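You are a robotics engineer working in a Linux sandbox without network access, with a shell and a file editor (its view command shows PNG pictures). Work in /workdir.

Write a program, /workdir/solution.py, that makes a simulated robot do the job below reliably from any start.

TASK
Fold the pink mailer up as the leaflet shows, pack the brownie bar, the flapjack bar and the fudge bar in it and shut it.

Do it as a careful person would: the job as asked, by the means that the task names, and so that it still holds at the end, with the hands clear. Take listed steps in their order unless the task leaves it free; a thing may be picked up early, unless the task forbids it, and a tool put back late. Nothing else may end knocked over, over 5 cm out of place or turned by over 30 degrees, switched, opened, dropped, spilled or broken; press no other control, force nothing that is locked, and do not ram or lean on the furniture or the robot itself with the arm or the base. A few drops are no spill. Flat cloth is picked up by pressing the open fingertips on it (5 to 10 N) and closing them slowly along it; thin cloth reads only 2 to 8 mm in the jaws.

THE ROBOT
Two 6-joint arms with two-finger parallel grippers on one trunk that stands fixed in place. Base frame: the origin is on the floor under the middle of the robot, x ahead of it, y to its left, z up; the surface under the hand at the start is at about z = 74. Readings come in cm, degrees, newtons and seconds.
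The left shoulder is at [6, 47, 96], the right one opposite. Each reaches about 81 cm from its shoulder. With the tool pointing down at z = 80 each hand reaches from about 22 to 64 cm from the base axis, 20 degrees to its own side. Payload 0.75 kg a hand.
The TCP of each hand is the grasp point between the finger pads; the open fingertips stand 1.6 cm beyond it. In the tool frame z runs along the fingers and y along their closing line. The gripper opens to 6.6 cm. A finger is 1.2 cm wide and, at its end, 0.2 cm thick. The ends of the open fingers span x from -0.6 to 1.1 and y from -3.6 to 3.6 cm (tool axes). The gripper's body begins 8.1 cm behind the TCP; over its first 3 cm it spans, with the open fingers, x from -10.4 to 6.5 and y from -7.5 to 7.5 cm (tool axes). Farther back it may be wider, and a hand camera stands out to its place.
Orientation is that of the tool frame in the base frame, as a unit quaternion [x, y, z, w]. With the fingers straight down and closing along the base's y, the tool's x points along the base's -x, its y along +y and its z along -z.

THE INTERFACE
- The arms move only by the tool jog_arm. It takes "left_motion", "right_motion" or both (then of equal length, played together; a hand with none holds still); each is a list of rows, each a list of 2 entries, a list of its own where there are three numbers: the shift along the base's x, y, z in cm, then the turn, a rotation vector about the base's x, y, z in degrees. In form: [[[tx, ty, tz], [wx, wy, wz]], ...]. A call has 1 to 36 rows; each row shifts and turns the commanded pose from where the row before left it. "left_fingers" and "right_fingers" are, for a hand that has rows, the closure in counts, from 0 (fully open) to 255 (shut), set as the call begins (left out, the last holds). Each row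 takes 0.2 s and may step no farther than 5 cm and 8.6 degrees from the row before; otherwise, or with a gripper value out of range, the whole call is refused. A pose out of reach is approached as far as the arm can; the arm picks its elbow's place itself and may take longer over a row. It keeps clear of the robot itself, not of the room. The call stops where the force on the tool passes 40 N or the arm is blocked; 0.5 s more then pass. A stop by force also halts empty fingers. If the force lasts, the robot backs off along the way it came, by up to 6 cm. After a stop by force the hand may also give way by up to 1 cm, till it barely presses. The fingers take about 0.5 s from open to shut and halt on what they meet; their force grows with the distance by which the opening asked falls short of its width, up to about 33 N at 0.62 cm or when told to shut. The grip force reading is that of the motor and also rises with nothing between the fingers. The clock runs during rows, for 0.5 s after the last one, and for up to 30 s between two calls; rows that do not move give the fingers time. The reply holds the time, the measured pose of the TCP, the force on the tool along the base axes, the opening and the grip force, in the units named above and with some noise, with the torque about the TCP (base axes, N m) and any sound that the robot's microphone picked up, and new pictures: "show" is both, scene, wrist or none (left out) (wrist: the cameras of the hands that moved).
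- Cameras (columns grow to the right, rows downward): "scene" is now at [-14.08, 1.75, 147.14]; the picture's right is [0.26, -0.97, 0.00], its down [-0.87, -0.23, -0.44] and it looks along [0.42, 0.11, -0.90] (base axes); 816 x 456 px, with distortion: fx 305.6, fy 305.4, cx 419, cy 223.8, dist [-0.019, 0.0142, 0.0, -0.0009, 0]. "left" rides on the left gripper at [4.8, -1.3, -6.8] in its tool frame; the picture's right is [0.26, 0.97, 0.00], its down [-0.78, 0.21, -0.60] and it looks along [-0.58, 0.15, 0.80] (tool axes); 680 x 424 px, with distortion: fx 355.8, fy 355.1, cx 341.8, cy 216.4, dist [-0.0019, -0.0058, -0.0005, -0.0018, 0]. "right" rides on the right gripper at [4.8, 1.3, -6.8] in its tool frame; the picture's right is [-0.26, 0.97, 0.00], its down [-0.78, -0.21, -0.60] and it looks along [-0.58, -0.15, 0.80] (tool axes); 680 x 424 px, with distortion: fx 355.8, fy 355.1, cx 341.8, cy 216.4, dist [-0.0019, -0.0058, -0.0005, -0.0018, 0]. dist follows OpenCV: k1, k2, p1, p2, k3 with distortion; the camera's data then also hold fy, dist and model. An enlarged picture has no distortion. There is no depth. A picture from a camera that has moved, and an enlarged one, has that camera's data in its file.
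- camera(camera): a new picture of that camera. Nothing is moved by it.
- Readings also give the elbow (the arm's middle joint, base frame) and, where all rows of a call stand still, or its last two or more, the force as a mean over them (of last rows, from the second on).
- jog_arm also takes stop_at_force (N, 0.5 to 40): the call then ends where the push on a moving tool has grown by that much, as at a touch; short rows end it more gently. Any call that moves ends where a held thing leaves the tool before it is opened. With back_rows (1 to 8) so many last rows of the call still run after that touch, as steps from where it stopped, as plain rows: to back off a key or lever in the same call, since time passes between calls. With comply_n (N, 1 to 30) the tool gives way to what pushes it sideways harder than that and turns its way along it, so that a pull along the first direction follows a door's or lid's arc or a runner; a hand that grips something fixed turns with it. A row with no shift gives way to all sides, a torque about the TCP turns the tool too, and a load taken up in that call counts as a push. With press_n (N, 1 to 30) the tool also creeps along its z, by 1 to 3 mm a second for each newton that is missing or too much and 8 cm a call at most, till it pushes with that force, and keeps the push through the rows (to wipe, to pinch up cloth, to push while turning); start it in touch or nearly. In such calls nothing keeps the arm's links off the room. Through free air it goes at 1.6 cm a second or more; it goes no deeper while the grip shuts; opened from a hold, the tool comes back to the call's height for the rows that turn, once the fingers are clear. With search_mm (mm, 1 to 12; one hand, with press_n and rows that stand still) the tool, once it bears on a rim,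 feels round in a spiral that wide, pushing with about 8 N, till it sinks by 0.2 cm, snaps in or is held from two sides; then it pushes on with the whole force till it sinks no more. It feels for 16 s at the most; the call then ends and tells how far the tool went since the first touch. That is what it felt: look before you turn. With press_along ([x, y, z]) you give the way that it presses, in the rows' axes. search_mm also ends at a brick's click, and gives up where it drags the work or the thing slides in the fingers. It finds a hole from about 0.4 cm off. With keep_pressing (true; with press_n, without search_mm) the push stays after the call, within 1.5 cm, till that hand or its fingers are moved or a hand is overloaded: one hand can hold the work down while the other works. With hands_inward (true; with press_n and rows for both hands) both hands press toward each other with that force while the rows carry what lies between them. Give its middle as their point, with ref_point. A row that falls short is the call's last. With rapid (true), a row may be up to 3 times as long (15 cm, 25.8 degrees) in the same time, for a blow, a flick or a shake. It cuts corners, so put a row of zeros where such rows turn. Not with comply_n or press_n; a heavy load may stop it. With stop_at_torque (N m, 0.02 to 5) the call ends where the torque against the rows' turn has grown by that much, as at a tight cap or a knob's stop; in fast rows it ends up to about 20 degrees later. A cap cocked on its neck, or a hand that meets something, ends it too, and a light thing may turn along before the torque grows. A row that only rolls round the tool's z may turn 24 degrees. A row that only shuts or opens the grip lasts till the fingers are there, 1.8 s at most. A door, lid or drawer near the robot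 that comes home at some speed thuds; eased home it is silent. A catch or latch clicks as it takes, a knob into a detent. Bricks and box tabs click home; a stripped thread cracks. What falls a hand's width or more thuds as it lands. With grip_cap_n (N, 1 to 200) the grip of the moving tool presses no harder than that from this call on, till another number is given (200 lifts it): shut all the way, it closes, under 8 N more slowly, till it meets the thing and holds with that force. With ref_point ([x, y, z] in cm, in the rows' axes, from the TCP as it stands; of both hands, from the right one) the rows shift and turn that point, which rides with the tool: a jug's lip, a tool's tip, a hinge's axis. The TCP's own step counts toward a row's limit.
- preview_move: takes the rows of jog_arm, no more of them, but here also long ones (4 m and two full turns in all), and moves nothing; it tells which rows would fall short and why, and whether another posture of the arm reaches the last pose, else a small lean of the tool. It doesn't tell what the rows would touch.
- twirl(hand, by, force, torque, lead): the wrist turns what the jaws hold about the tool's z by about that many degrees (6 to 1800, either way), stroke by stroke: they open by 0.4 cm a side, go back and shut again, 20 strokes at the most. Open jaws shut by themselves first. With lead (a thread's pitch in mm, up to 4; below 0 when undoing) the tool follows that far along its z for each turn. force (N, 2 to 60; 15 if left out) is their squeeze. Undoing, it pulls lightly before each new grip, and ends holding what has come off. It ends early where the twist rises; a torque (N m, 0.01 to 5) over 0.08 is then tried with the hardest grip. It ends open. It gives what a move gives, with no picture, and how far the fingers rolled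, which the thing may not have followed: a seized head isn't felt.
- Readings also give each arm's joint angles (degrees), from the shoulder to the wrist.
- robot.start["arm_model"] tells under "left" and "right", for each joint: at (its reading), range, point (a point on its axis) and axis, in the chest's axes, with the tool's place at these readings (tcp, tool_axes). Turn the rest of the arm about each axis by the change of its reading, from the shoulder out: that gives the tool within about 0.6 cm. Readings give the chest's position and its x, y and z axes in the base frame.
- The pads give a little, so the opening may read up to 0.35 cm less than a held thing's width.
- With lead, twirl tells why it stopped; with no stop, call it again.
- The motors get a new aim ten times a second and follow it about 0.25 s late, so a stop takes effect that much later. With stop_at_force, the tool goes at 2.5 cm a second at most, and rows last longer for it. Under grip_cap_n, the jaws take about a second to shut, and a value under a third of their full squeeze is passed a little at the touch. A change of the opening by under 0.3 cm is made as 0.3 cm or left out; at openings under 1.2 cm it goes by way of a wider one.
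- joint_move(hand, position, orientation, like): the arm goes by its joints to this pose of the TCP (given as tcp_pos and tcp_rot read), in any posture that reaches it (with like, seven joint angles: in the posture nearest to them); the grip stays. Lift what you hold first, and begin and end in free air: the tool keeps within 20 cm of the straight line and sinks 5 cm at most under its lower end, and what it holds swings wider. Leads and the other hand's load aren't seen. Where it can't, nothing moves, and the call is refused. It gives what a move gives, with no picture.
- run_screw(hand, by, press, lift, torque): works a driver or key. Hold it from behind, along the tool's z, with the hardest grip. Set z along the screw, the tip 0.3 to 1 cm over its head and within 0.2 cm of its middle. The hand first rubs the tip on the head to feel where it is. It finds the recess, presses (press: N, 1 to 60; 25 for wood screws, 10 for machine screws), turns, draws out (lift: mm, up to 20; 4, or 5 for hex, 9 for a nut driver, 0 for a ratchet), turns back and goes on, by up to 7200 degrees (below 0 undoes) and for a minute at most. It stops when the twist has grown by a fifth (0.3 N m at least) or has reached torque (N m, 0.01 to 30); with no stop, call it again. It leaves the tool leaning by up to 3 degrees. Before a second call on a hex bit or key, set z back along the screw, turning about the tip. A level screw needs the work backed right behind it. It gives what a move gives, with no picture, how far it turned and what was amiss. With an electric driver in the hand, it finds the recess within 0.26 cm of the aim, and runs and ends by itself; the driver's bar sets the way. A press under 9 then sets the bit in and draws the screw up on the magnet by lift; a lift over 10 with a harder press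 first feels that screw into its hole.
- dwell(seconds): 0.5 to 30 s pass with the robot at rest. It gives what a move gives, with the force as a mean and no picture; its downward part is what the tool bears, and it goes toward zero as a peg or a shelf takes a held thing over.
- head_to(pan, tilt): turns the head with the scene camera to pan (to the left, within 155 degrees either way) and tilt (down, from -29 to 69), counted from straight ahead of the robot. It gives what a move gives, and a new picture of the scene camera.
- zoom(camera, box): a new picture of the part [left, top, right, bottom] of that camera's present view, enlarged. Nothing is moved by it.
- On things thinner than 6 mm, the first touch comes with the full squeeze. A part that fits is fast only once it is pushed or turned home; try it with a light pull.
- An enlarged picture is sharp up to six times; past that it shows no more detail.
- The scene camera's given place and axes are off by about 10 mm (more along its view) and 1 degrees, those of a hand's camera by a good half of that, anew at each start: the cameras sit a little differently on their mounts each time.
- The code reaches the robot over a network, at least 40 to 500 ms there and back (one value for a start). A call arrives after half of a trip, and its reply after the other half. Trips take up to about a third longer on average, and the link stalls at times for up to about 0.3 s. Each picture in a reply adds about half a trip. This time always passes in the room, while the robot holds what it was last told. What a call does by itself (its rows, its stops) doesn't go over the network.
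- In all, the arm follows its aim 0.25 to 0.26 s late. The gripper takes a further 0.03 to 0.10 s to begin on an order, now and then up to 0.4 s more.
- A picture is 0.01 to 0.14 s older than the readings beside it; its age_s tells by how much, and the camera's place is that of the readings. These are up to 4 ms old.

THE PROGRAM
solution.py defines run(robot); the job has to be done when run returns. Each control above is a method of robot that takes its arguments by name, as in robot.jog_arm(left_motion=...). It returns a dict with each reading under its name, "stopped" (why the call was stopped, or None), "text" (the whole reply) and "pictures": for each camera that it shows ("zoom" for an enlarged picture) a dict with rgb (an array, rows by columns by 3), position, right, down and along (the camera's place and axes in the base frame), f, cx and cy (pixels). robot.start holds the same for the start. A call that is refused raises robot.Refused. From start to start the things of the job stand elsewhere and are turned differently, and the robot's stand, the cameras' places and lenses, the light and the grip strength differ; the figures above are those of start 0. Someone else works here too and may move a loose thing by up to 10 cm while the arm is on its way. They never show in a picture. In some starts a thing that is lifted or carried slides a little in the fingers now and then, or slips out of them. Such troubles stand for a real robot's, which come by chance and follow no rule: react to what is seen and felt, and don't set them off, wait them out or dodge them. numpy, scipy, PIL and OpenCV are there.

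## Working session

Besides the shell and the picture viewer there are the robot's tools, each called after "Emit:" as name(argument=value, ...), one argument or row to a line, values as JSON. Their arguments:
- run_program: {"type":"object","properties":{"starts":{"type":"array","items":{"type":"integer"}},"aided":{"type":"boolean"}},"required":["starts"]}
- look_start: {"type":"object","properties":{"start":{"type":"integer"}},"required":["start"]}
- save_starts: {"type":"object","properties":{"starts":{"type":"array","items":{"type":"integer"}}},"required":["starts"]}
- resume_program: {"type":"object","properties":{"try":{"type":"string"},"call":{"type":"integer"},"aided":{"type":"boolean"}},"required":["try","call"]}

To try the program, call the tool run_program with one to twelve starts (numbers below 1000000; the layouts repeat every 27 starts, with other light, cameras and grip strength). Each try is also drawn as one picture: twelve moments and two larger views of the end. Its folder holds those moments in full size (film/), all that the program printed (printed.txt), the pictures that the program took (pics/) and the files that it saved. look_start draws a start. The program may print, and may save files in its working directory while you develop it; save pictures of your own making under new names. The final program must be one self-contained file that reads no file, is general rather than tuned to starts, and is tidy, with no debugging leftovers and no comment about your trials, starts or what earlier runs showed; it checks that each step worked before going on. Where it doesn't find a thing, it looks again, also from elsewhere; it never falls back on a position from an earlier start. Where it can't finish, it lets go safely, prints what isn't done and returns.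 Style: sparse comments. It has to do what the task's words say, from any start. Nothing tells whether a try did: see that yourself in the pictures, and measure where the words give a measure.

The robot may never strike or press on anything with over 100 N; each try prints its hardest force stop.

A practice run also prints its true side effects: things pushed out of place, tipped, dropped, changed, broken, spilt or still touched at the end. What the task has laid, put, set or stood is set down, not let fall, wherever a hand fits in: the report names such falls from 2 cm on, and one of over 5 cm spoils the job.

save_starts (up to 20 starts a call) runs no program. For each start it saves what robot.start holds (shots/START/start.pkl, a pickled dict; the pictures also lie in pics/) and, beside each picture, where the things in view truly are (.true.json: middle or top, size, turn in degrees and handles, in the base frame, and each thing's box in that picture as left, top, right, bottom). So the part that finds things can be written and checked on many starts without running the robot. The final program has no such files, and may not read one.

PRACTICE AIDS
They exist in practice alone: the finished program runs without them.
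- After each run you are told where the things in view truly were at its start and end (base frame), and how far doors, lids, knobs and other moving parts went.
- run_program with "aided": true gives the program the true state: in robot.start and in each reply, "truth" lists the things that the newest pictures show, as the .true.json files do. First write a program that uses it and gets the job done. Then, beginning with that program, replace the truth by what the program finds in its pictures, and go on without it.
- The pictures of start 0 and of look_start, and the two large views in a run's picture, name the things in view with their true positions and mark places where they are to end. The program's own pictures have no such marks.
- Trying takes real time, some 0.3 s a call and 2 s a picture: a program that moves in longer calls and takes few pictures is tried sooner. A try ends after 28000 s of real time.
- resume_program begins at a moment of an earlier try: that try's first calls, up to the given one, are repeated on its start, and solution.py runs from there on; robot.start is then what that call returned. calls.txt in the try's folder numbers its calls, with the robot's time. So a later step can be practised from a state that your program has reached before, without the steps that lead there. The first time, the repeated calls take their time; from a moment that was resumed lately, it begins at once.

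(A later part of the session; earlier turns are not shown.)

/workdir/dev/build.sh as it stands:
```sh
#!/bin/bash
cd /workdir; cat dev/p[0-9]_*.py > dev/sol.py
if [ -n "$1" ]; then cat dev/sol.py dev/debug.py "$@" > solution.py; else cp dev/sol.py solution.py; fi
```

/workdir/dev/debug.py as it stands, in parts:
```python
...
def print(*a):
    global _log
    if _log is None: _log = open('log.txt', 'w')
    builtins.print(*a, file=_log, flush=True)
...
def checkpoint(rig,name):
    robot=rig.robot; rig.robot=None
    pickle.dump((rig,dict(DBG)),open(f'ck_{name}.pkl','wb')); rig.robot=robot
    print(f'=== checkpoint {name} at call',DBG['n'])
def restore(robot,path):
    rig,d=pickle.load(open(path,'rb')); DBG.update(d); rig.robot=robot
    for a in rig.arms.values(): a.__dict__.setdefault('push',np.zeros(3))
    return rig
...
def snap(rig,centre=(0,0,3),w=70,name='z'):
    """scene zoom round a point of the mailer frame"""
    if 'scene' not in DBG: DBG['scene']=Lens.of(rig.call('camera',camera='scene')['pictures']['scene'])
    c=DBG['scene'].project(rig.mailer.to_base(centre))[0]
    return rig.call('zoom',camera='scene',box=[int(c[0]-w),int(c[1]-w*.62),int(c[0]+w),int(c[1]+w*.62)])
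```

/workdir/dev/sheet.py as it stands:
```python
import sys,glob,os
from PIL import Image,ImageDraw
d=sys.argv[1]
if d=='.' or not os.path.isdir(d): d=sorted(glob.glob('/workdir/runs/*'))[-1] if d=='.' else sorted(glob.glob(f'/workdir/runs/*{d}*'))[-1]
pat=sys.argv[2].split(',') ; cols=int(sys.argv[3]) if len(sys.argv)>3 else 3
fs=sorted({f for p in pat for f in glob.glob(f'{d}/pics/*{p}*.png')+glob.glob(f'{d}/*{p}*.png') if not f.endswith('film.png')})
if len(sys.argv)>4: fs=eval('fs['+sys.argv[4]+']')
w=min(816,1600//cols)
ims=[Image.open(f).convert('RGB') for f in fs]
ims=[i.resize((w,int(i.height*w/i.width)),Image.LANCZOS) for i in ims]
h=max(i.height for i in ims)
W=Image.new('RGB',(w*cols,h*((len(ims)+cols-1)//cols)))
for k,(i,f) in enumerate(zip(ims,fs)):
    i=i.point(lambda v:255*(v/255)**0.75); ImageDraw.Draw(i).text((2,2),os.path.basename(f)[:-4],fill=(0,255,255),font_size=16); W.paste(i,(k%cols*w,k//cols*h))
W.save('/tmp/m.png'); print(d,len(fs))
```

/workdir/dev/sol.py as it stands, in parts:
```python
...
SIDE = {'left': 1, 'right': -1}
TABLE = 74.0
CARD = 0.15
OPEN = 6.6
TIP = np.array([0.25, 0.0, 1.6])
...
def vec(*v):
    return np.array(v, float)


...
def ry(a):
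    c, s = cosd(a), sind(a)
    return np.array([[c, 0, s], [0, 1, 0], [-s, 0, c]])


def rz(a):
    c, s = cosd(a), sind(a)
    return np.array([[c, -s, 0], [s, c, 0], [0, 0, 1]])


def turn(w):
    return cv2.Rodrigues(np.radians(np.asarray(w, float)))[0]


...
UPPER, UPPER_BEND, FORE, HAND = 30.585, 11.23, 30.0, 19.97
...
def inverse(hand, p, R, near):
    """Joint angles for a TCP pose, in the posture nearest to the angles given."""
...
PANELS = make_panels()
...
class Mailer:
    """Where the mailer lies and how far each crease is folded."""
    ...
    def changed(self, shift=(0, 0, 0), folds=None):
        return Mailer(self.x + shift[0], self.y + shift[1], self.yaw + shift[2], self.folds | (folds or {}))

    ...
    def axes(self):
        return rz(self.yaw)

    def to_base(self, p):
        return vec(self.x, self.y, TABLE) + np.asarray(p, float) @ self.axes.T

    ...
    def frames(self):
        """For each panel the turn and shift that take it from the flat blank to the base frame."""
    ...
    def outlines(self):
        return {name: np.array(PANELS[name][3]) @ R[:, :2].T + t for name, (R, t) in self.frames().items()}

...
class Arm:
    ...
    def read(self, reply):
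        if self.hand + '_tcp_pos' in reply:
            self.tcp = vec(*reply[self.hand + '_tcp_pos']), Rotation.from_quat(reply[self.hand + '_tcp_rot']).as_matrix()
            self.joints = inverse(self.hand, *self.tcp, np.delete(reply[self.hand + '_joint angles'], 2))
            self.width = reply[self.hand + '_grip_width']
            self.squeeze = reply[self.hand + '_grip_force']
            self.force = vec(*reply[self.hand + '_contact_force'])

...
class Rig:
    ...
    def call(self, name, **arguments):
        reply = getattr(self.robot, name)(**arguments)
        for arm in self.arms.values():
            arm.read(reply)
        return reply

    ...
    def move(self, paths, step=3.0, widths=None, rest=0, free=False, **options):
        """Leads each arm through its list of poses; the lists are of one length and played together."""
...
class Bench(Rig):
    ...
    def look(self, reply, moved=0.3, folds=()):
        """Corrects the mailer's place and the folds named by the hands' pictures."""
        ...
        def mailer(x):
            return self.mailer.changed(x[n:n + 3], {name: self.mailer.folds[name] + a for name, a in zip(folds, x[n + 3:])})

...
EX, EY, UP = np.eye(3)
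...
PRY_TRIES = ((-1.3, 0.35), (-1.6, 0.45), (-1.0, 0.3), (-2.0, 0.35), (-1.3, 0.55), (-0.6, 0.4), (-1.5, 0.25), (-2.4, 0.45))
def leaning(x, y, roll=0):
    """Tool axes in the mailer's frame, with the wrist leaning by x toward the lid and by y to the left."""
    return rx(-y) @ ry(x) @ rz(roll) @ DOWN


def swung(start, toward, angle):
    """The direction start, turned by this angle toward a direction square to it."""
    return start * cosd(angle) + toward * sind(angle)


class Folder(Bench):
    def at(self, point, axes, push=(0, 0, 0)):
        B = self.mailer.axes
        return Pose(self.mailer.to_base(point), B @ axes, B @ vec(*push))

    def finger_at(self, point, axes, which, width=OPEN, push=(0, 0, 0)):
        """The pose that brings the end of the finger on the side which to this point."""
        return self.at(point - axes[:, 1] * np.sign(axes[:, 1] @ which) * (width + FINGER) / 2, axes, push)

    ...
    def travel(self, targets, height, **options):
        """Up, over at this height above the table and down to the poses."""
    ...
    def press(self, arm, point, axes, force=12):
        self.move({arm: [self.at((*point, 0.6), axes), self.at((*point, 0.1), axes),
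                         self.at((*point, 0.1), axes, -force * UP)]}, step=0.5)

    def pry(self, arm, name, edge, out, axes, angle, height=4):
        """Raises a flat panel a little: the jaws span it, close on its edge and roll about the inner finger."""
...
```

```bash
cd /workdir
cut -c1-170 runs/025_start7/log.txt | tail -42; ls runs/025_start7; sed -n '/^def run/,$p' runs/025_start7/solution.py 2>/dev/null | tail -40
```

```text
#60 t179 dwel
#61 t179 came
      ## [[32.8, 0.2, 74.1] -2 t0] lbe=87 rbe=86 ro=18 rt=1.3 ri=11
#62 t182 jog_ | r [  0.1  -12.43   6.93] e[ 0.1  -0.04 -0.17] F[-5. -6.  5.] w6.60/0
      ## [[32.8, 0.2, 74.1] -2 t0] lbe=87 rbe=86 ro=42 rt=2.6 ri=12
#63 t213 dwel
#64 t213 came
      ## [[32.8, 0.2, 74.1] -2 t0] lbe=87 rbe=86 ro=44 rt=2.4 ri=11
#65 t216 jog_ | r [ -0.1  -18.83   3.37] e[-0.1   0.1   0.05] F[1. 2. 5.] w6.60/0
      ## [[32.8, 0.2, 74.1] -2 t0] lbe=87 rbe=86 ro=22 rt=1.3 ri=11
#66 t236 dwel
#67 t236 came
      ## [[32.8, 0.2, 74.1] -2 t0] lbe=87 rbe=86 ro=22 rt=1.3 ri=11
#68 t239 jog_ | r [  0.15 -12.47   6.96] e[ 0.15 -0.07 -0.14] F[-5. -6.  2.] w6.60/0
      ## [[32.8, 0.2, 74.1] -2 t0] lbe=87 rbe=86 ro=43 rt=1.7 ri=11
#69 t270 dwel
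#70 t300 dwel
#71 t331 dwel
#72 t331 came
      ## [[32.8, 0.2, 74.1] -2 t0] lbe=87 rbe=86 ro=44 rt=1.7 ri=11
#73 t334 jog_ | r [ -0.01 -18.76   3.28] e[-0.01  0.17 -0.04] F[0. 1. 4.] w6.60/0
      ## [[32.8, 0.2, 74.1] -2 t0] lbe=87 rbe=86 ro=22 rt=1.3 ri=11
#74 t355 dwel
#75 t355 came
      ## [[32.8, 0.2, 74.1] -1 t0] lbe=87 rbe=86 ro=22 rt=1.3 ri=11
#76 t358 jog_ | r [  0.16 -12.36   6.99] e[ 0.16  0.04 -0.11] F[-5. -7.  4.] w6.60/0
      ## [[32.8, 0.2, 74.1] -1 t0] lbe=87 rbe=86 ro=44 rt=1.8 ri=11
#77 t388 dwel
#78 t419 dwel
#79 t450 dwel
#80 t480 dwel
#81 t511 dwel
#82 t541 dwel
#83 t541 came
      ## [[32.9, 0.2, 74.1] -1 t0] lbe=87 rbe=86 ro=44 rt=1.5 ri=11
#84 t544 jog_ | r [  0.03 -18.74   3.34] e[0.03 0.19 0.02] F[1. 3. 4.] w6.60/0
      ## [[32.9, 0.2, 74.1] -1 t0] lbe=87 rbe=86 ro=23 rt=1.3 ri=11
#85 t565 dwel
#86 t565 came
      ## [[32.9, 0.2, 74.1] -1 t0] lbe=87 rbe=86 ro=23 rt=1.3 ri=11
#87 t565 zoom
      ## [[32.9, 0.2, 74.1] -1 t0] lbe=87 rbe=86 ro=23 rt=1.3 ri=11
042_fit_right.png
043_fit_right.png
049_fit_left.png
049_fit_right.png
calls.txt
film
film.png
log.txt
pics
printed.txt
rec.pkl
solution.py
def run(robot):
    g=restore(robot,'../023_start7/ck_ears.pkl'); L,R=g.arms['left'],g.arms['right']; g.__class__=Folder
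    out=-EY; axes=leaning(0,-45); firm=leaning(0,30)
    def pose(h,angle,radius=4.4): return g.finger_at(vec(*h,.075)+radius*swung(out,UP,angle),axes,out)
    # free push on standing ear
    h=(8.6,-9.35)
    g.travel({R:pose(h,70),L:g.at((0,20,10),firm)},8,widths={R:OPEN},show='wrist')
    for a in (88,96,110):
        g.move({R:[pose(h,a)]},step=.4,rest=2,show='wrist')
    g.look(g.move({R:[pose(h,70,5.5)]},show='wrist'),1.5)
    # creep on the right inner wall
    g.pry(R,'right inner wall'[:-5],(0,-22.6),out,leaning(0,0),28,8)
    g.look(g.travel({R:g.finger_at(vec(0,-24,2),axes,out),L:g.at((0,-4,2),leaning(0,35))},7,widths={L:0},show='wrist'),.6,['right inner'])
    g.press(L,(0,-4),leaning(0,35))
    h=(0,-16.47); n=6.13
    g.move({R:[pose(h,1.8,n+.6),pose(h,2.2,n-.4),pose(h,12,n-.9)]},step=.8,show='wrist')
    for a in (30,50,70,90,110):
        g.move({R:[pose(h,a-10,n-1.2),pose(h,a,n-1.2)]},step=.8,show='wrist')
    snap(g,(0,-10,3),70)
    for n_dwell in (0,1,3,6):
        g.move({R:[pose(h,a,n-1.2) for a in (30,50,70,90,110)]},step=1.5,show='wrist') if n_dwell else None
        for k in range(n_dwell): g.call('dwell',seconds=30)
        g.call('camera',camera='right')
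        g.move({R:[pose(h,a,n-1.2) for a in (90,70,50,30,10)]},step=1.5,show='wrist')
        g.call('dwell',seconds=20); g.call('camera',camera='right')
    snap(g,(0,-10,3),70)
```

```bash
cd /workdir; cat > /tmp/e.py <<'E'
def side_point(s,outer,inner,d):
    out=s*EY
    corner=vec(0,9.58*s,CARD/2)+6.39*swung(out,UP,outer)
    hinge=corner+0.5*swung(out,UP,outer+inner/2)
    return corner, hinge+d*swung(out,UP,outer+inner)+0.08*swung(out,UP,outer+inner-90)
def run(robot):
    g=restore(robot,'../013_start7/ck_a.pkl'); L,R=g.arms['left'],g.arms['right']; g.__class__=Folder
    s=-1; out=s*EY
    g.pry(R,'right inner',(0,22.6*s),out,leaning(0,0),28,8)
    def B(point,lean,width=0): return g.finger_at(point,leaning(0,lean*s),-out,width)
    g.look(g.travel({R:B(vec(0,24*s,2),45),L:g.at((0,-5*s,2),leaning(0,-35*s))},7,widths={L:0,R:0},show='wrist'),.6,['right inner'])
    g.press(L,(0,-5*s),leaning(0,-35*s))
    checkpoint(g,'side')
    g.move({R:[B(vec(0,23.3*s,.3),45),B(vec(0,22.1*s,.3),45),B(vec(0,21.4*s,.9),45)]},step=.6,show='wrist')
    for path in ([(5,15,4.8),(15,22,4.6),(30,35,4.3)],[(42,50,4),(50,65,3.5),(52,78,3.2)]):
        g.move({R:[B(side_point(s,*c)[1],48) for c in path]},step=1,show='wrist')
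    snap(g,(0,-10,3),60)
    p=side_point(s,52,78,3.2)[1]
    for w in (2.3,4.6):
        g.move({R:[B(p,48,w)]},step=.5,widths={R:w},show='wrist')
    w=4.6
    for path in ([(54,92,3.6,48),(60,95,4.2,45)],[(75,92,4.3,33),(88,92,4.3,20)]):
        g.move({R:[B(side_point(s,*c[:3])[1],c[3],w) for c in path]},step=.7,show='wrist')
        snap(g,(0,-10,3),60)
    def A(z,lean,w): return g.finger_at(vec(0,9.8*s,z),leaning(0,lean*s),out,w)
    for z,lean,w in ((3.5,10,4.6),(2,3,4.6),(1.8,0,3.2),(1.5,0,2),(1.5,0,1.2)):
        g.move({R:[A(z,lean,w)]},step=.5,widths={R:w},show='wrist',grip_cap_n=15)
    snap(g,(0,-10,3),60)
    g.move({R:[g.at((0,9.33*s,1.5),leaning(0,0))]},widths={R:0},show='wrist',rest=4)
    g.move({R:[g.at((0,9.33*s,1.5),leaning(0,0))]},widths={R:4},show='wrist',rest=2)
    g.move({R:[g.at((0,9.33*s,9),leaning(0,0))]},show='wrist')
    snap(g,(0,-10,3),60)
E
dev/build.sh /tmp/e.py
```

```text
(no output)
```

Emit:
resume_program(
  try="013_start7",
  call=10,
  aided=true,
)

```text
start 7: the program ran to its end; ended at 77 s after 28 calls; force stops 0; side effects: bake box is still touched; bake box right inner is still touched; picture: runs/027_start7/film.png
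truly, at the start (base frame, cm): pink mailer middle [33.8, 2.4, 74.1], turned -94.0 degrees; brownie bar middle [50.7, 26.0, 74.9], turned 96.0 degrees; pink mailer inside top [34.2, 2.3, 74.2], turned -94.0 degrees; flapjack bar middle [54.9, -37.2, 74.8], turned 18.0 degrees; fudge bar middle [46.4, -27.8, 74.8], turned 9.0 degrees; pink mailer right inner wall middle [32.4, -17.2, 74.1], turned to 0.0 degrees (shut 90.0, open 0.0); pink mailer right wall top middle [32.7, -13.8, 74.1], turned to 0.0 degrees (shut 90.0, open 0.0); pink mailer right outer wall middle [32.9, -10.4, 74.1], turned to 0.0 degrees (shut 90.0, open 0.0); pink mailer left outer wall middle [34.7, 15.1, 74.1], turned to 0.0 degrees (shut 90.0, open 0.0); pink mailer right back ear middle [42.1, -10.3, 74.1], turned to 0.0 degrees (shut 90.0, open 0.0); pink mailer left wall top middle [34.9, 18.6, 74.1], turned to 0.0 degrees (shut 90.0, open 0.0); pink mailer left front ear middle [25.5, 15.0, 74.1], turned to -0.0 degrees (shut 90.0, open 0.0); pink mailer left back ear middle [43.8, 13.8, 74.1], turned to 0.0 degrees (shut 90.0, open 0.0); pink mailer front wall middle [24.6, 3.0, 74.1], turned to 0.0 degrees (shut 90.0, open 0.0); pink mailer left inner wall middle [35.2, 21.9, 74.1], turned to 0.0 degrees (shut 90.0, open 0.0); pink mailer back wall middle [43.1, 1.7, 74.1], turned to -0.0 degrees (shut 90.0, open 0.0)
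truly, at the end (base frame, cm): pink mailer middle [34.1, 2.4, 74.1], turned -94.0 degrees; brownie bar middle [50.7, 26.0, 74.9], turned 96.0 degrees; pink mailer inside top [34.5, 2.4, 74.2], turned -94.0 degrees; flapjack bar middle [54.9, -37.2, 74.8], turned 18.0 degrees; fudge bar middle [46.4, -27.8, 74.8], turned 9.0 degrees; pink mailer right inner wall middle [33.6, -4.8, 83.8], turned to 14.2 degrees (shut 90.0, open 0.0); pink mailer right wall top middle [33.5, -6.1, 80.7], turned to 0.4 degrees (shut 90.0, open 0.0); pink mailer left outer wall middle [34.9, 15.2, 74.1], turned to 0.0 degrees (shut 90.0, open 0.0); pink mailer right outer wall middle [33.5, -6.6, 77.3], turned to 99.4 degrees (shut 90.0, open 0.0); pink mailer left wall top middle [35.1, 18.6, 74.1], turned to -0.0 degrees (shut 90.0, open 0.0); pink mailer left back ear middle [44.0, 13.8, 74.1], turned to 0.0 degrees (shut 90.0, open 0.0); pink mailer back wall middle [43.4, 1.8, 74.1], turned to 0.0 degrees (shut 90.0, open 0.0); pink mailer left front ear middle [25.7, 15.0, 74.1], turned to 0.0 degrees (shut 90.0, open 0.0); pink mailer front wall middle [24.8, 3.0, 74.1], turned to 0.0 degrees (shut 90.0, open 0.0); pink mailer left inner wall middle [35.3, 22.0, 74.1], turned to -0.0 degrees (shut 90.0, open 0.0); pink mailer right back ear middle [42.4, -10.2, 74.1], turned to 0.0 degrees (shut 90.0, open 0.0)
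truly, parts that move: pink mailer right inner wall turns from 90 (shut) to 0 (open) degrees: 0 at the start, 0 to 34.6 on the way, 14.2 at the end; pink mailer right wall top turns from 90 (shut) to 0 (open) degrees: 0 at the start, -0.3 to 13.7 on the way, 0.4 at the end; pink mailer right outer wall turns from 90 (shut) to 0 (open) degrees: 0 at the start, 0 to 153.8 on the way, 99.4 at the end; pink mailer left outer wall turns from 90 (shut) to 0 (open) degrees: 0 at the start, 0 to 0 on the way, 0 at the end; pink mailer right back ear turns from 90 (shut) to 0 (open) degrees: 0 at the start, 0 to 0 on the way, 0 at the end; pink mailer left wall top turns from 90 (shut) to 0 (open) degrees: 0 at the start, 0 to 0 on the way, -0 at the end; pink mailer left front ear turns from 90 (shut) to 0 (open) degrees: -0 at the start, -0 to -0 on the way, 0 at the end; pink mailer left back ear turns from 90 (shut) to 0 (open) degrees: 0 at the start, 0 to 0 on the way, 0 at the end
```

```bash
cd /workdir; cat > dev/lg.sh <<'E'
#!/bin/bash
# compact log of the last run (or of the run matching $2): last $1 calls
d=$(ls -d /workdir/runs/*${2}* | tail -1); echo $d
python3 - "$d" "${1:-40}" <<'P'
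import sys,re
t=open(sys.argv[1]+'/log.txt').read()
t=re.sub(r'\n +## ',' ## ',t); t=re.sub(r' +',' ',t); t=t.replace('[ ','[').replace(' ]',']').replace('jog_ | ','').replace(', 74.1]',']').replace('np.float64','')
L=[l for l in t.split('\n') if l]
print('\n'.join(l[:230] for l in L[-int(sys.argv[2]):]))
P
E
chmod +x dev/lg.sh; dev/lg.sh 34; python3 dev/sheet.py . zoom 3
```

```text
/workdir/runs/027_start7
#11 t28 r [-0.2 -19.61 1.59] e[-0.2 0.04 0.16] F[1. 1. 4.] w6.60/0 ## [[33.8, 2.4] -4 t0] 
 look [0.08 0.04 -0.05] [37] {} [34.33 2.25 -4.39]
#12 t30 r [-0.14 -19.53 -0.11] e[-0.14 0.12 -0.04] F[-5. -8. 23.] w6.55/0
#13 t36 r [-0.13 -19.33 -0.11] e[-0.13 0.32 -0.04] F[-4. -5. 21.] w6.17/6
#14 t40 r [-0.11 -19.18 0.91] e[-0.11 0.12 0.01] F[-4. -9. 22.] w6.13/5
#15 t42 r [-0.11 -18.92 1.5] e[-0.11 0.16 0.06] F[-5. -8. 22.] w6.10/7
#16 t44 r [0.01 -18.89 2.75] e[0.01 0.19 -0.2] F[4. 8. -7.] w6.59/0
#17 t48 l [0.05 5.05 2.2] e[0.05 0.05 0.2] F[-1. -0. 4.] w0.00/22 | r [0.2 -24.26 1.91] e[0.2 -0.2 -0.03] F[-5. -2. 6.] w0.00/22 ## [[34.0, 2.5] -4 t0] ri=8.6
 look [0.03 -0.13 0.31 -1.54] [30, 69] {'right inner': (8.3)} [34.37 2.12 -4.08]
#18 t50 l [0.02 4.97 0.15] e[0.02 -0.03 0.05] F[-4. 4. 14.] w0.00/22
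=== checkpoint side at call 18
#19 t53 r [-0.01 -22.18 0.26] e[-0.01 -0.72 -0.58] F[-3. -10. -5.] w0.00/22 ## [[34.0, 2.4] -4 t0] ri=9.8
#20 t55 r [0.14 -17.61 7.16] e[0.14 -0.21 -0.28] F[-0. -2. -6.] w0.00/22 ## [[34.1, 2.4] -4 t0] ro=22 rt=14 ri=35
#21 t58 r [0.12 -11.83 7.77] e[0.12 -0.27 -0.29] F[-5. -7. 5.] w0.00/22 ## [[34.1, 2.4] -4 t0] ro=69 rt=5.1 ri=20
#22 t58 zoom ## [[34.1, 2.4] -4 t0] ro=69 rt=5.0 ri=20
#23 t59 r [-0.03 -12.52 6.89] e[-0.03 -0.19 -0.31] F[0. 2. 4.] w2.30/0 ## [[34.1, 2.4] -4 t0] ro=70 rt=4.0 ri=19
#24 t60 r [0.04 -13.26 6.09] e[0.04 -0.16 -0.25] F[1. 2. 4.] w4.58/0 ## [[34.1, 2.4] -4 t0] ro=71 rt=3.9 ri=19
#25 t62 r [0.15 -10.66 6.1] e[0.15 -0.13 -0.15] F[-4. -6. 1.] w4.58/0 ## [[34.1, 2.4] -4 t0] ro=90 rt=3.8 ri=18
#26 t62 zoom ## [[34.1, 2.4] -4 t0] ro=90 rt=3.8 ri=18
#27 t65 r [-0.05 -7.64 5.99] e[-0.05 -0.25 -0.1] F[-5. -9. 2.] w4.60/0 ## [[34.1, 2.4] -4 t0] ro=118 rt=3.6 ri=18
#28 t65 zoom ## [[34.1, 2.4] -4 t0] ro=118 rt=3.6 ri=18
#29 t67 r [0.05 -7.71 3.85] e[0.05 -0.25 -0.07] F[-6. -9. 2.] w4.60/0 ## [[34.1, 2.4] -4 t0] ro=134 rt=1.5 ri=15
#30 t68 r [0.08 -7.62 2.14] e[0.08 -0.2 0.01] F[-5. -9. 4.] w4.60/0 ## [[34.1, 2.4] -4 t0] ro=152 rt=1.4 ri=15
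#31 t69 r [0. -8.27 1.85] e[0. -0.15 0.05] F[-5. -10. 3.] w3.22/0 ## [[34.1, 2.4] -4 t0] ro=148 rt=1.2 ri=15
#32 t70 r [-0.08 -8.91 1.17] e[-0.08 -0.19 -0.33] F[5. 11. -3.] w1.97/0 ## [[34.1, 2.4] -4 t0] ro=145 rt=0.9 ri=15
#33 t71 r [-0.07 -9.4 1.05] e[-0.07 -0.28 -0.45] F[5. 10. -4.] w1.18/0 ## [[34.1, 2.4] -4 t0] ro=127 rt=0.7 ri=14
#34 t71 zoom ## [[34.1, 2.4] -4 t0] ro=126 rt=0.7 ri=14
#35 t73 r [-0.12 -9.67 0.91] e[-0.12 -0.34 -0.59] F[5. 11. -5.] w0.00/0 ## [[34.1, 2.4] -4 t0] ro=120 rt=1.6 ri=16
#36 t75 r [0.01 -9.82 0.87] e[0.01 -0.49 -0.63] F[-0. -1. 2.] w3.98/0 ## [[34.1, 2.4] -4 t0] ro=154 rt=0.6 ri=14
#37 t77 r [0. -9.76 8.49] e[0. -0.43 -0.51] F[-0. -0. -5.] w4.00/0 ## [[34.1, 2.4] -4 t0] ro=100 rt=0.4 ri=14
#38 t77 zoom ## [[34.1, 2.4] -4 t0] ro=99 rt=0.4 ri=14
/workdir/runs/027_start7 5
```

View /tmp/m.png

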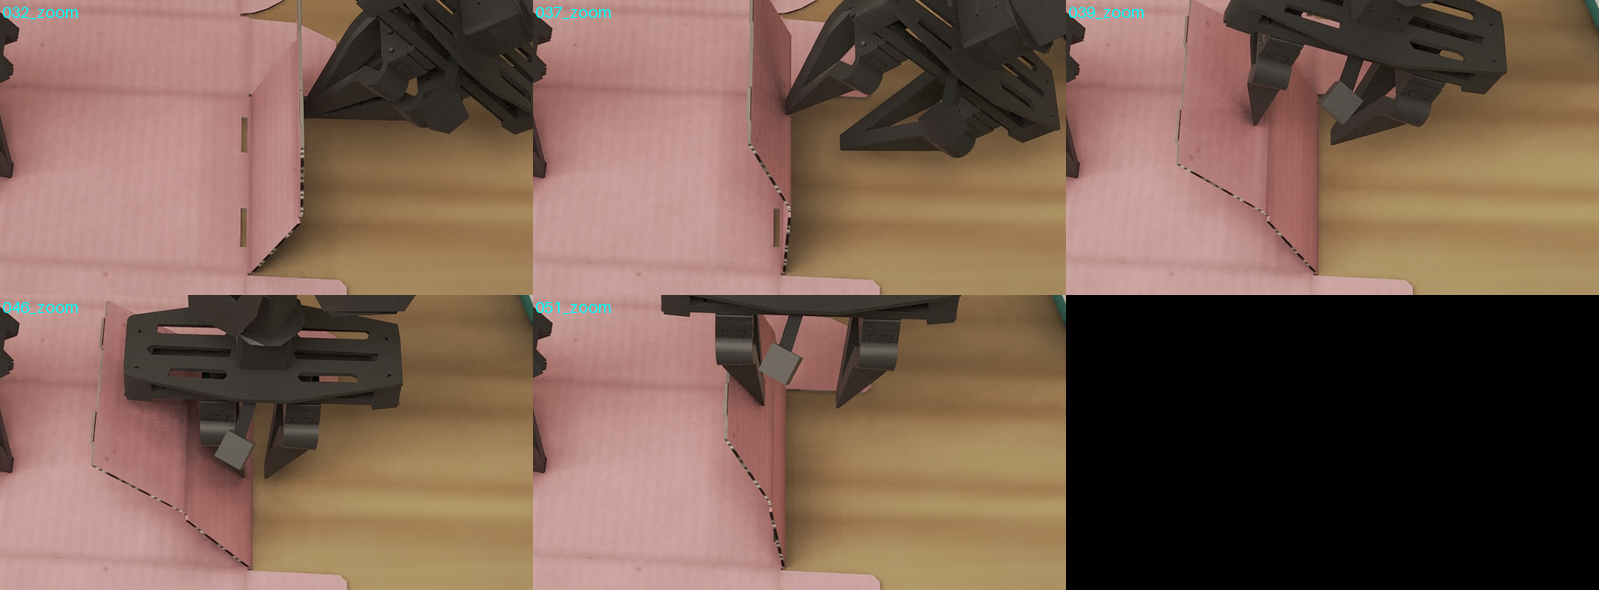

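```bash
cd /workdir
cat > dev/clear.py <<'E'
import sys; sys.path.insert(0,'/workdir/dev')
from sol import *
np.set_printoptions(precision=1,suppress=True,linewidth=200)
def loft(secs,d=0.35):
    """secs: (z,x0,x1,y0,y1) -> surface points"""
    P=[]
    for a,b in zip(secs,secs[1:]):
        a,b=np.array(a,float),np.array(b,float)
        for t in np.linspace(0,1,int(abs(a[0]-b[0])/d)+2):
            z,x0,x1,y0,y1=a+(b-a)*t
            xs=np.linspace(x0,x1,int(abs(x1-x0)/d)+2); ys=np.linspace(y0,y1,int(abs(y1-y0)/d)+2)
            if t in (0,1): P+=[(x,y,z) for x in xs for y in ys]
            else: P+=[(x,y,z) for x in xs for y in (y0,y1)]+[(x,y,z) for y in ys for x in (x0,x1)]
    return np.array(P)
FING=loft([(1.6,-.25,.75,0,.16),(-4,-2.2,2.45,.48,2.5),(-5.2,-2.7,2.8,.58,2.55),(-7.3,-2.5,2.5,.65,2.6)],.3)
BODY={'rail':loft([(-7.3,-2.5,2,-7.5,7.5),(-10,-2.5,2,-7.5,7.5)],.5),'d405':loft([(-9,-10.4,-6,-2.1,2.1),(-13.5,-10.4,-2.5,-2.1,2.1)],.5),
 'cam':loft([(-7.5,3.5,6.5,-2.9,2.9),(-9.7,2,6.5,-2.9,2.9)],.5),'body':loft([(-10,-3,3,-3.5,3.5),(-23,-3,3,-3.5,3.5)],.6)}
def cloud(pose,w,skip=0.0):
    F=FING[FING[:,2]<=1.6-skip]
    parts={'f+':F+[0,w/2,0],'f-':F*[1,-1,1]-[0,w/2,0],**BODY}
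    return {k:(v-TIP)@pose.axes.T+pose.at for k,v in parts.items()}
def panel_dist(P,R,t,outline):
    q=(P-t)@R; o=np.array(outline,float); a=o; b=np.roll(o,-1,0); ab=b-a
    u=np.clip(((q[:,None,:2]-a)*ab).sum(2)/(ab*ab).sum(1),0,1)
    d=np.linalg.norm(q[:,None,:2]-(a+u[...,None]*ab),axis=2).min(1)
    cr=((a[:,1]>q[:,None,1])!=(b[:,1]>q[:,None,1]))&(q[:,None,0]<ab[:,0]*(q[:,None,1]-a[:,1])/(ab[:,1]+1e-12)+a[:,0])
    d[cr.sum(1)%2==1]=0
    return np.hypot(d,q[:,2])-CARD/2
def clear(pose,w,m,skip=1.2,lim=1.0,hand=None,others=None,flat=False):
    out={}
    C=cloud(pose,w,skip)
    for k,P in C.items():
        out[k,'table']=P[:,2].min()-TABLE
        out[k,'plate']=np.hypot(np.maximum(P[:,0]-17.3,0),np.maximum(P[:,2]-83.3,0)).min()-1
        for n,(R,t) in m.frames().items():
            if not flat and R[2,2]>0.9999: continue
            out[k,n]=panel_dist(P,R,t,PANELS[n][3]).min()
        if others:
            from scipy.spatial import cKDTree
            out[k,'other']=cKDTree(np.concatenate(list(cloud(*others).values()))).query(P)[0].min()-1
    s=' '.join(f"{a}/{b.replace('right ','r.').replace('left ','l.')}={v:.1f}" for (a,b),v in sorted(out.items(),key=lambda kv:kv[1]) if v<lim)
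    if hand:
        wr=pose.at-pose.axes@(TIP+vec(0,0,HAND))-vec(6,47*SIDE[hand],96)
        q=inverse(hand,pose.at-pose.axes@TIP,pose.axes,vec(45,10,80,0,60,0))
        s=f"reach {np.linalg.norm(wr):.1f} q{q[3:].round(0)} "+s
    return s,out
def render(items,m,name='/tmp/v.png'):
    """items: list of frames, each a (mailer,[(pose,w),...]); three orthographic views per frame"""
    rows=[]
    for m,grips in items:
        views=[]
        for A in (np.array([[0,-1,0],[-1,0,0],[0,0,1]]),np.array([[0,-1,0],[0,0,-1],[-1,0,0]]),np.array([[1,0,0],[0,0,-1],[0,-1,0]])):
            im=np.full((300,420,3),255,np.uint8); o=vec(m.x,m.y,TABLE+8)
            pr=lambda P:((P-o)@A.T)[:,:2]*8+[210,170]
            for pose,w in grips:
                for k,P in cloud(pose,w).items():
                    for p in pr(P).astype(int): cv2.circle(im,tuple(p),1,(150,150,150) if k[0]!='f' else (200,120,60),-1)
            for n,O in m.outlines().items(): cv2.polylines(im,[pr(O).astype(np.int32)],True,(80,0,220),1)
            views.append(im)
        rows.append(np.vstack(views))
    cv2.imwrite(name,np.hstack(rows))
class G(Folder):
    def __init__(s,m): s.mailer=m
E
cat > /tmp/t.py <<'E'
from clear import *
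s=-1
m=Mailer(33,0,0); g=G(m)
for yaw in (20,35):
  print('yaw',yaw)
  A0=rz(-s*yaw)@leaning(0,57*s)
  for B,D,u in ((12,0,7),(25,5,7),(40,20,7),(60,40,6.5),(80,55,6),(100,70,5.5)):
    mm=m.changed(folds={'back':B})
    p=vec(6.1,8*s,0.075)+u*swung(EX,UP,B)+0.2*swung(EX,UP,B-90)
    A=ry(-D)@A0
    pose=g.finger_at(p,A,A0[:,1]*np.sign(A0[1,1]*s)@ry(-D).T)
    print(B,clear(pose,OPEN,mm,hand='right')[0])
E
cd dev; ./build.sh; PYTHONPATH=. python3 /tmp/t.py
```

```text
Traceback (most recent call last):
  File "/tmp/t.py", line 1, in <module>
    from clear import *
  File "/workdir/dev/clear.py", line 2, in <module>
    from sol import *
  File "/workdir/dev/sol.py", line 8, in <module>
    import cv2
ModuleNotFoundError: No module named 'cv2'
```

```bash
cd /workdir; cat >> dev/clear.py <<'E'
def sparse():
    global FING,BODY
    FING=loft([(1.6,-.25,.75,0,.16),(-4,-2.2,2.45,.48,2.5),(-5.2,-2.7,2.8,.58,2.55),(-7.3,-2.5,2.5,.65,2.6)],.7)
    BODY={'rail':loft([(-7.3,-2.5,2,-7.5,7.5),(-10,-2.5,2,-7.5,7.5)],1.2),'d405':loft([(-9,-10.4,-6,-2.1,2.1),(-13.5,-10.4,-2.5,-2.1,2.1)],1.2),
     'cam':loft([(-7.5,3.5,6.5,-2.9,2.9),(-9.7,2,6.5,-2.9,2.9)],1.2),'body':loft([(-10,-3,3,-3.5,3.5),(-23,-3,3,-3.5,3.5)],1.5)}
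def score(pose,w,m,hand,contact,skip=1.5,others=None):
    """worst clearance; finger points count relative to their distance from the contact"""
    P=np.concatenate(list(cloud(pose,w).values())); r=np.linalg.norm(P-contact,axis=1); P=P[r>skip]; r=r[r>skip]
    d=np.minimum(P[:,2]-TABLE,np.hypot(np.maximum(P[:,0]-17.3,0),np.maximum(P[:,2]-83.3,0))-1)
    for n,(R,t) in m.frames().items():
        if R[2,2]>0.9999: continue
        near=np.abs((P-t)@R[:,2])<2.5
        if near.any(): d[near]=np.minimum(d[near],panel_dist(P[near],R,t,PANELS[n][3])-0.3)
    wr=np.linalg.norm(pose.at-pose.axes@(TIP+vec(0,0,HAND))-vec(6,47*SIDE[hand],96))
    q=inverse(hand,pose.at-pose.axes@TIP,pose.axes,vec(45,10,80,0,60,0))
    return min(((d+0.3)/np.clip(r/6,0.3,1)).min()-0.3,2,(59-wr)/2,(abs(q[4])-15)/8,(118-abs(q[4]))/8)
E
cat > /tmp/t.py <<'E'
from clear import *
import clear as C; C.sparse()
s=-1
for c,B,u in ((33,45,5.5),(41,50,5.5),(41,70,5.5),(41,90,5.5),(41,120,5.2),(41,145,5),(41,165,5)):
  m=Mailer(c,0,0); g=G(m); mm=m.changed(folds={'back':B})
  p=vec(6.1,8.2*s,0.075)+u*swung(EX,UP,B)+0.2*swung(EX,UP,B-90)
  res=[]
  for x in range(-40,51,10):
    for y in (20,35,50,60,70,80):
      for roll in (0,45,90,135,180):
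        A=leaning(x,y*s,-s*roll)
        res.append((score(g.at(p,A),0,mm,'right',m.to_base(p)),x,y,roll))
  res.sort(reverse=True)
  print(c,B,' '.join(f"{r[1:]}:{r[0]:.1f}" for r in res[:12]).replace(', ',','))
E
time dev/py /tmp/t.py
```

```text
33 45 (-40,35,180):1.1 (-40,35,0):1.0 (-40,35,45):1.0 (-40,35,135):0.9 (-40,35,90):0.9 (-40,20,135):0.9 (-40,20,180):0.9 (-40,20,90):0.9 (-40,20,45):0.9 (-40,20,0):0.9 (-20,20,45):0.5 (-20,20,90):0.5
41 50 (-20,20,90):0.5 (-40,50,45):0.5 (-20,20,45):0.4 (-40,20,90):0.3 (-40,20,135):0.3 (-40,20,45):0.3 (-40,20,180):0.3 (-30,20,45):0.3 (-30,20,90):0.3 (-40,20,0):0.3 (-30,20,0):0.3 (-30,50,45):0.3
41 70 (-40,20,90):0.4 (-40,20,180):0.4 (-40,20,45):0.4 (-40,20,0):0.4 (-40,20,135):0.4 (-30,20,90):0.3 (-40,60,45):0.2 (-40,50,135):0.2 (-40,35,180):0.0 (-40,35,135):-0.0 (-40,35,90):-0.0 (-40,35,0):-0.1
41 90 (30,80,90):0.2 (30,70,90):0.2 (30,60,90):0.2 (30,70,135):0.0 (30,60,45):-0.1 (30,70,45):-0.1 (30,80,135):-0.1 (-40,80,45):-0.2 (20,70,180):-0.2 (-40,35,0):-0.2 (-40,50,0):-0.2 (-40,20,0):-0.2
41 120 (20,20,90):1.2 (30,35,135):1.1 (30,50,135):1.1 (30,35,180):1.0 (30,35,90):1.0 (30,35,0):0.9 (30,35,45):0.9 (20,20,0):0.9 (20,20,135):0.8 (20,20,180):0.8 (30,50,45):0.7 (30,60,135):0.7
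41 145 (20,20,180):2.0 (20,20,135):2.0 (20,20,90):2.0 (20,20,45):2.0 (20,20,0):2.0 (10,20,135):2.0 (20,35,135):2.0 (10,20,45):2.0 (10,20,90):1.9 (30,35,180):1.8 (10,20,0):1.8 (10,35,135):1.8
41 165 (20,35,180):2.0 (20,35,0):2.0 (20,20,180):2.0 (20,20,135):2.0 (20,20,90):2.0 (20,20,45):2.0 (20,20,0):2.0 (10,20,180):2.0 (10,20,135):2.0 (10,20,90):2.0 (10,20,45):2.0 (10,20,0):2.0
real	0m5.564s
user	0m5.739s
sys	0m0.028s
```

```bash
cd /workdir; cat > /tmp/e.py <<'E'
def behind(B,u,y,gap=0.2): return vec(6.1,y,CARD/2)+u*swung(EX,UP,B)+gap*swung(EX,UP,B-90)
def run(robot):
    g=restore(robot,'../013_start7/ck_a.pkl'); L,R=g.arms['left'],g.arms['right']; g.__class__=Folder
    s=-1
    g.pry(R,'back',(12.1,11.3*s),EX,leaning(0,0,-90*s),45,8)
    g.mailer.folds['back']=12
    firm=leaning(0,-25*s,90*s)
    A=leaning(10,48*s,-90*s)
    g.look(g.travel({R:g.at(behind(12,9.3,15*s)+2*UP,A),L:g.at((0,-5*s,2),firm)},9,widths={R:0},show='wrist'),.6,['back'])
    snap(g,(8,-8,2),70)
    g.press(L,(0,-5*s),firm,14)
    checkpoint(g,'b')
    g.move({R:[g.at((15.3,14*s,.4),A),g.at((15.3,12.1*s,.4),A)]},step=.6,show='wrist')
    for path in ([(14,9.3,11.8,10,48),(25,9,11.2,12,54)],[(38,8.3,10,18,60),(50,7,8.6,26,62)],[(62,5.7,8.2,30,62),(90,5.5,8.2,30,62)],[(115,5.5,8.2,25,55)],[(90,5.5,8.2,30,62),(55,5.5,8.2,30,62)]):
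        g.move({R:[g.at(behind(B,u,y*s),leaning(lx,ly*s,-90*s)) for B,u,y,lx,ly in path]},step=.8,show='wrist')
        snap(g,(6,-4,6),90)
    checkpoint(g,'c')
E
dev/build.sh /tmp/e.py
```

```text
(no output)
```

Emit:
resume_program(
  try="013_start7",
  call=10,
  aided=true,
)

```text
start 7: the program ran to its end; ended at 69 s after 20 calls; force stops 0; side effects: bake box is still touched; picture: runs/028_start7/film.png
truly, at the start (base frame, cm): pink mailer middle [33.8, 2.4, 74.1], turned -94.0 degrees; brownie bar middle [50.7, 26.0, 74.9], turned 96.0 degrees; pink mailer inside top [34.2, 2.3, 74.2], turned -94.0 degrees; flapjack bar middle [54.9, -37.2, 74.8], turned 18.0 degrees; fudge bar middle [46.4, -27.8, 74.8], turned 9.0 degrees; pink mailer right inner wall middle [32.4, -17.2, 74.1], turned to 0.0 degrees (shut 90.0, open 0.0); pink mailer right wall top middle [32.7, -13.8, 74.1], turned to 0.0 degrees (shut 90.0, open 0.0); pink mailer right outer wall middle [32.9, -10.4, 74.1], turned to 0.0 degrees (shut 90.0, open 0.0); pink mailer left outer wall middle [34.7, 15.1, 74.1], turned to 0.0 degrees (shut 90.0, open 0.0); pink mailer right back ear middle [42.1, -10.3, 74.1], turned to 0.0 degrees (shut 90.0, open 0.0); pink mailer left wall top middle [34.9, 18.6, 74.1], turned to 0.0 degrees (shut 90.0, open 0.0); pink mailer left front ear middle [25.5, 15.0, 74.1], turned to -0.0 degrees (shut 90.0, open 0.0); pink mailer left back ear middle [43.8, 13.8, 74.1], turned to 0.0 degrees (shut 90.0, open 0.0); pink mailer front wall middle [24.6, 3.0, 74.1], turned to 0.0 degrees (shut 90.0, open 0.0); pink mailer left inner wall middle [35.2, 21.9, 74.1], turned to 0.0 degrees (shut 90.0, open 0.0); pink mailer back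 wall middle [43.1, 1.7, 74.1], turned to -0.0 degrees (shut 90.0, open 0.0)
truly, at the end (base frame, cm): pink mailer middle [35.6, -2.0, 74.1], turned -79.0 degrees; brownie bar middle [50.7, 26.0, 74.9], turned 96.0 degrees; pink mailer inside top [36.0, -2.0, 74.2], turned -79.0 degrees; flapjack bar middle [54.9, -37.2, 74.8], turned 18.0 degrees; fudge bar middle [46.4, -27.8, 74.8], turned 9.0 degrees; pink mailer left outer wall middle [33.2, 10.5, 74.1], turned to 0.6 degrees (shut 90.0, open 0.0); pink mailer right back ear middle [46.8, -12.2, 74.1], turned to -0.0 degrees (shut 90.0, open 0.0); pink mailer left wall top middle [32.6, 13.9, 74.2], turned to 0.1 degrees (shut 90.0, open 0.0); pink mailer left back ear middle [42.4, 11.5, 74.1], turned to 0.6 degrees (shut 90.0, open 0.0); pink mailer back wall middle [44.8, -0.3, 74.1], turned to 0.4 degrees (shut 90.0, open 0.0); pink mailer right outer wall middle [38.0, -14.6, 74.1], turned to -0.2 degrees (shut 90.0, open 0.0); pink mailer left inner wall middle [32.0, 17.2, 74.2], turned to 0.2 degrees (shut 90.0, open 0.0); pink mailer left front ear middle [24.4, 8.1, 74.2], turned to 1.0 degrees (shut 90.0, open 0.0); pink mailer right wall top middle [38.6, -18.0, 74.1], turned to 0.9 degrees (shut 90.0, open 0.0); pink mailer right lid wing middle [56.0, -9.6, 74.2], turned to -0.0 degrees (shut 90.0, open 0.0); pink mailer front wall middle [26.5, -3.8, 74.1], turned to 0.3 degrees (shut 90.0, open 0.0)
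truly, parts that move: pink mailer right inner wall turns from 90 (shut) to 0 (open) degrees: 0 at the start, 0 to 0.9 on the way, 0.9 at the end; pink mailer right wall top turns from 90 (shut) to 0 (open) degrees: 0 at the start, 0 to 0.9 on the way, 0.9 at the end; pink mailer right outer wall turns from 90 (shut) to 0 (open) degrees: 0 at the start, -2.3 to 0 on the way, -0.2 at the end; pink mailer left outer wall turns from 90 (shut) to 0 (open) degrees: 0 at the start, 0 to 0.6 on the way, 0.6 at the end; pink mailer right back ear turns from 90 (shut) to 0 (open) degrees: 0 at the start, 0 to 12.7 on the way, -0 at the end; pink mailer left wall top turns from 90 (shut) to 0 (open) degrees: 0 at the start, 0 to 0.1 on the way, 0.1 at the end; pink mailer left front ear turns from 90 (shut) to 0 (open) degrees: -0 at the start, -0 to 1 on the way, 1 at the end; pink mailer left back ear turns from 90 (shut) to 0 (open) degrees: 0 at the start, 0 to 0.6 on the way, 0.6 at the end
```

```bash
cd /workdir; dev/lg.sh 44 | grep -v zoom; python3 dev/sheet.py . zoom 3
```

```text
/workdir/runs/028_start7
#11 t30 r [9.14 -11.31 1.68] e[-0.01 -0.01 0.25] F[0. 2. 3.] w6.60/0 ## [[33.8, 2.4] -4 t0] 
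 look [0.12 0.09 0.26] [28] {} [34.37 2.3 -4.09]
#12 t33 r [9.22 -11.2 -0.05] e[0.07 0.1 0.02] F[-5. -5. 22.] w6.50/0
#13 t39 r [9.31 -11.19 -0.05] e[0.16 0.11 0.02] F[-2. -2. 20.] w6.14/6
#14 t43 r [9.1 -11.25 0.94] e[0.31 0.05 0.05] F[5. 3. 14.] w6.10/8
#15 t46 r [7.99 -11.18 1.97] e[-0.04 0.12 -0.2] F[2. 4. 20.] w5.22/0
#16 t47 r [7.88 -11.49 3.11] e[-0.14 -0.19 -0.56] F[4. 8. -8.] w6.60/0
#17 t52 l [0.02 5.01 2.16] e[0.02 0.01 0.16] F[2. -0. 4.] w0.00/22 | r [15.37 -15.03 3.69] e[0.14 -0.03 -0.12] F[-10. -3. 4.] w0.00/20 heard:thud ## [[35.5, -1.9, 74.5] 11 t3] B=2.7 lfe=1.0 lbe=0.5 lo=0.6 ro=-2.3 rt=0.9 ri=0.9
 look [0.84 -0.77 -1.53 -3.03] [1, 9] {'back': (9.0)} [35.21 1.53 -5.62]
#19 t56 l [-0. 4.87 0.37] e[-0. -0.13 0.27] F[-4. 3. 18.] w0.00/22
=== checkpoint b at call 19
#20 t58 r [15.24 -11.89 0.54] e[-0.06 0.21 0.14] F[-8. -6. 6.] w0.00/20 ## [[35.6, -2.0] 11 t0] lfe=1.0 lbe=0.6 lo=0.6 rt=0.9 ri=0.9
#21 t60 r [14.09 -11.28 3.22] e[-0.26 -0.08 -0.47] F[9. 5. -6.] w0.00/20 ## [[35.6, -2.0] 11 t0] B=0.4 lfe=1.0 lbe=0.6 lo=0.6 rt=0.9 ri=0.9
#23 t62 r [10.68 -8.69 5.13] e[-0.08 -0.09 -0.18] F[-10. -7. 4.] w0.00/21 ## [[35.6, -2.0] 11 t0] F=0.3 B=0.4 lfe=1.0 lbe=0.6 lo=0.6 rt=0.9
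#25 t65 r [6.06 -8.27 4.95] e[-0.24 -0.07 -0.62] F[11. 5. -7.] w0.00/20 ## [[35.6, -2.0] 11 t0] F=0.3 B=0.4 lfe=1.0 lbe=0.6 lo=0.6 rt=0.9 ri=0.9
#27 t66 r [3.72 -8.22 4.55] e[-0.23 -0.02 -0.59] F[8. 5. -8.] w0.00/20 ## [[35.6, -2.0] 11 t0] F=0.3 B=0.4 lfe=1.0 rfe=0.3 lbe=0.6 lo=0.6 rt=0.9
#29 t69 r [9.26 -8.15 4.37] e[-0.15 0.05 -0.1] F[-10. -6. 6.] w0.00/21 ## [[35.6, -2.0] 11 t0] F=0.3 B=0.4 lfe=1.0 lbe=0.6 lo=0.6 rt=0.9
=== checkpoint c at call 30
/workdir/runs/028_start7 6
```

View /tmp/m.png

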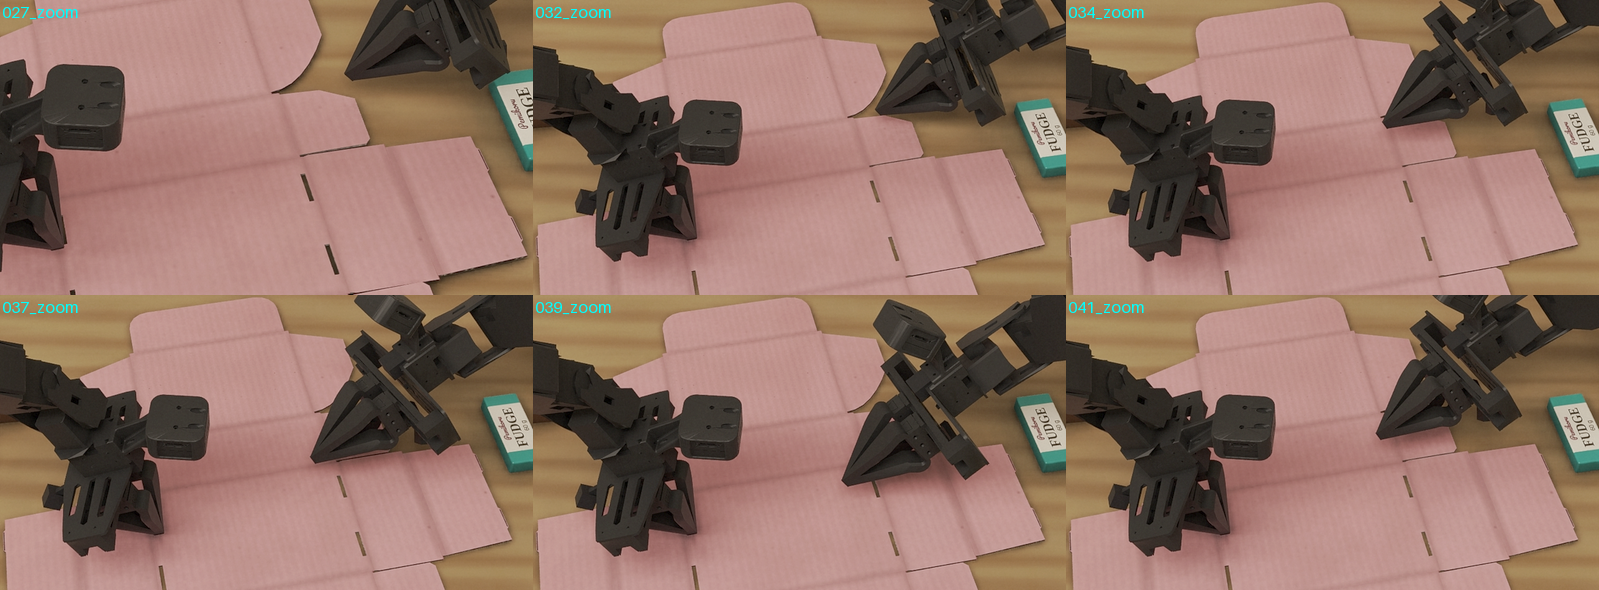

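```bash
cd /workdir; cat > /tmp/e.py <<'E'
def run(robot):
    g=restore(robot,'../013_start7/ck_a.pkl'); L,R=g.arms['left'],g.arms['right']; g.__class__=Folder
    s=-1; arm=R; edge=(12.1,11.3*s); out=EX; axes=leaning(0,0,-90*s); tilt,gap=PRY_TRIES[0]
    def pose(a, width=OPEN, z=0.0, force=20):
        roll = turn(np.cross(out, UP) * a)
        return g.at(vec(*edge, z) - (OPEN - gap) * out + roll @ out * width / 2, roll @ axes, -force * UP)
    reply = g.travel({arm: pose(tilt, z=1.5, force=0), L:g.at((9,8,7),leaning(0,35,-90))}, 8, widths={arm: OPEN}, grip_cap_n=200, show='wrist')
    g.look(reply, 0.6)
    g.move({arm: [pose(tilt, z=0.4, force=0), pose(tilt, force=0), pose(tilt)]}, step=0.5)
    g.move({arm: [pose(tilt)]}, widths={arm: 5.4}, grip_cap_n=8, rest=2,show='wrist')
    span=arm.width
    for angles in (np.r_[np.arange(tilt, 3, 0.5), 4, 6, 8],(11, 14, 17),(20,24),(28,32)):
        g.move({arm: [pose(a, span) for a in angles]}, step=1.5,show='wrist')
        g.call('camera',camera='left')
    snap(g,(6,-4,2),70)
E
dev/build.sh /tmp/e.py
```

```text
(no output)
```

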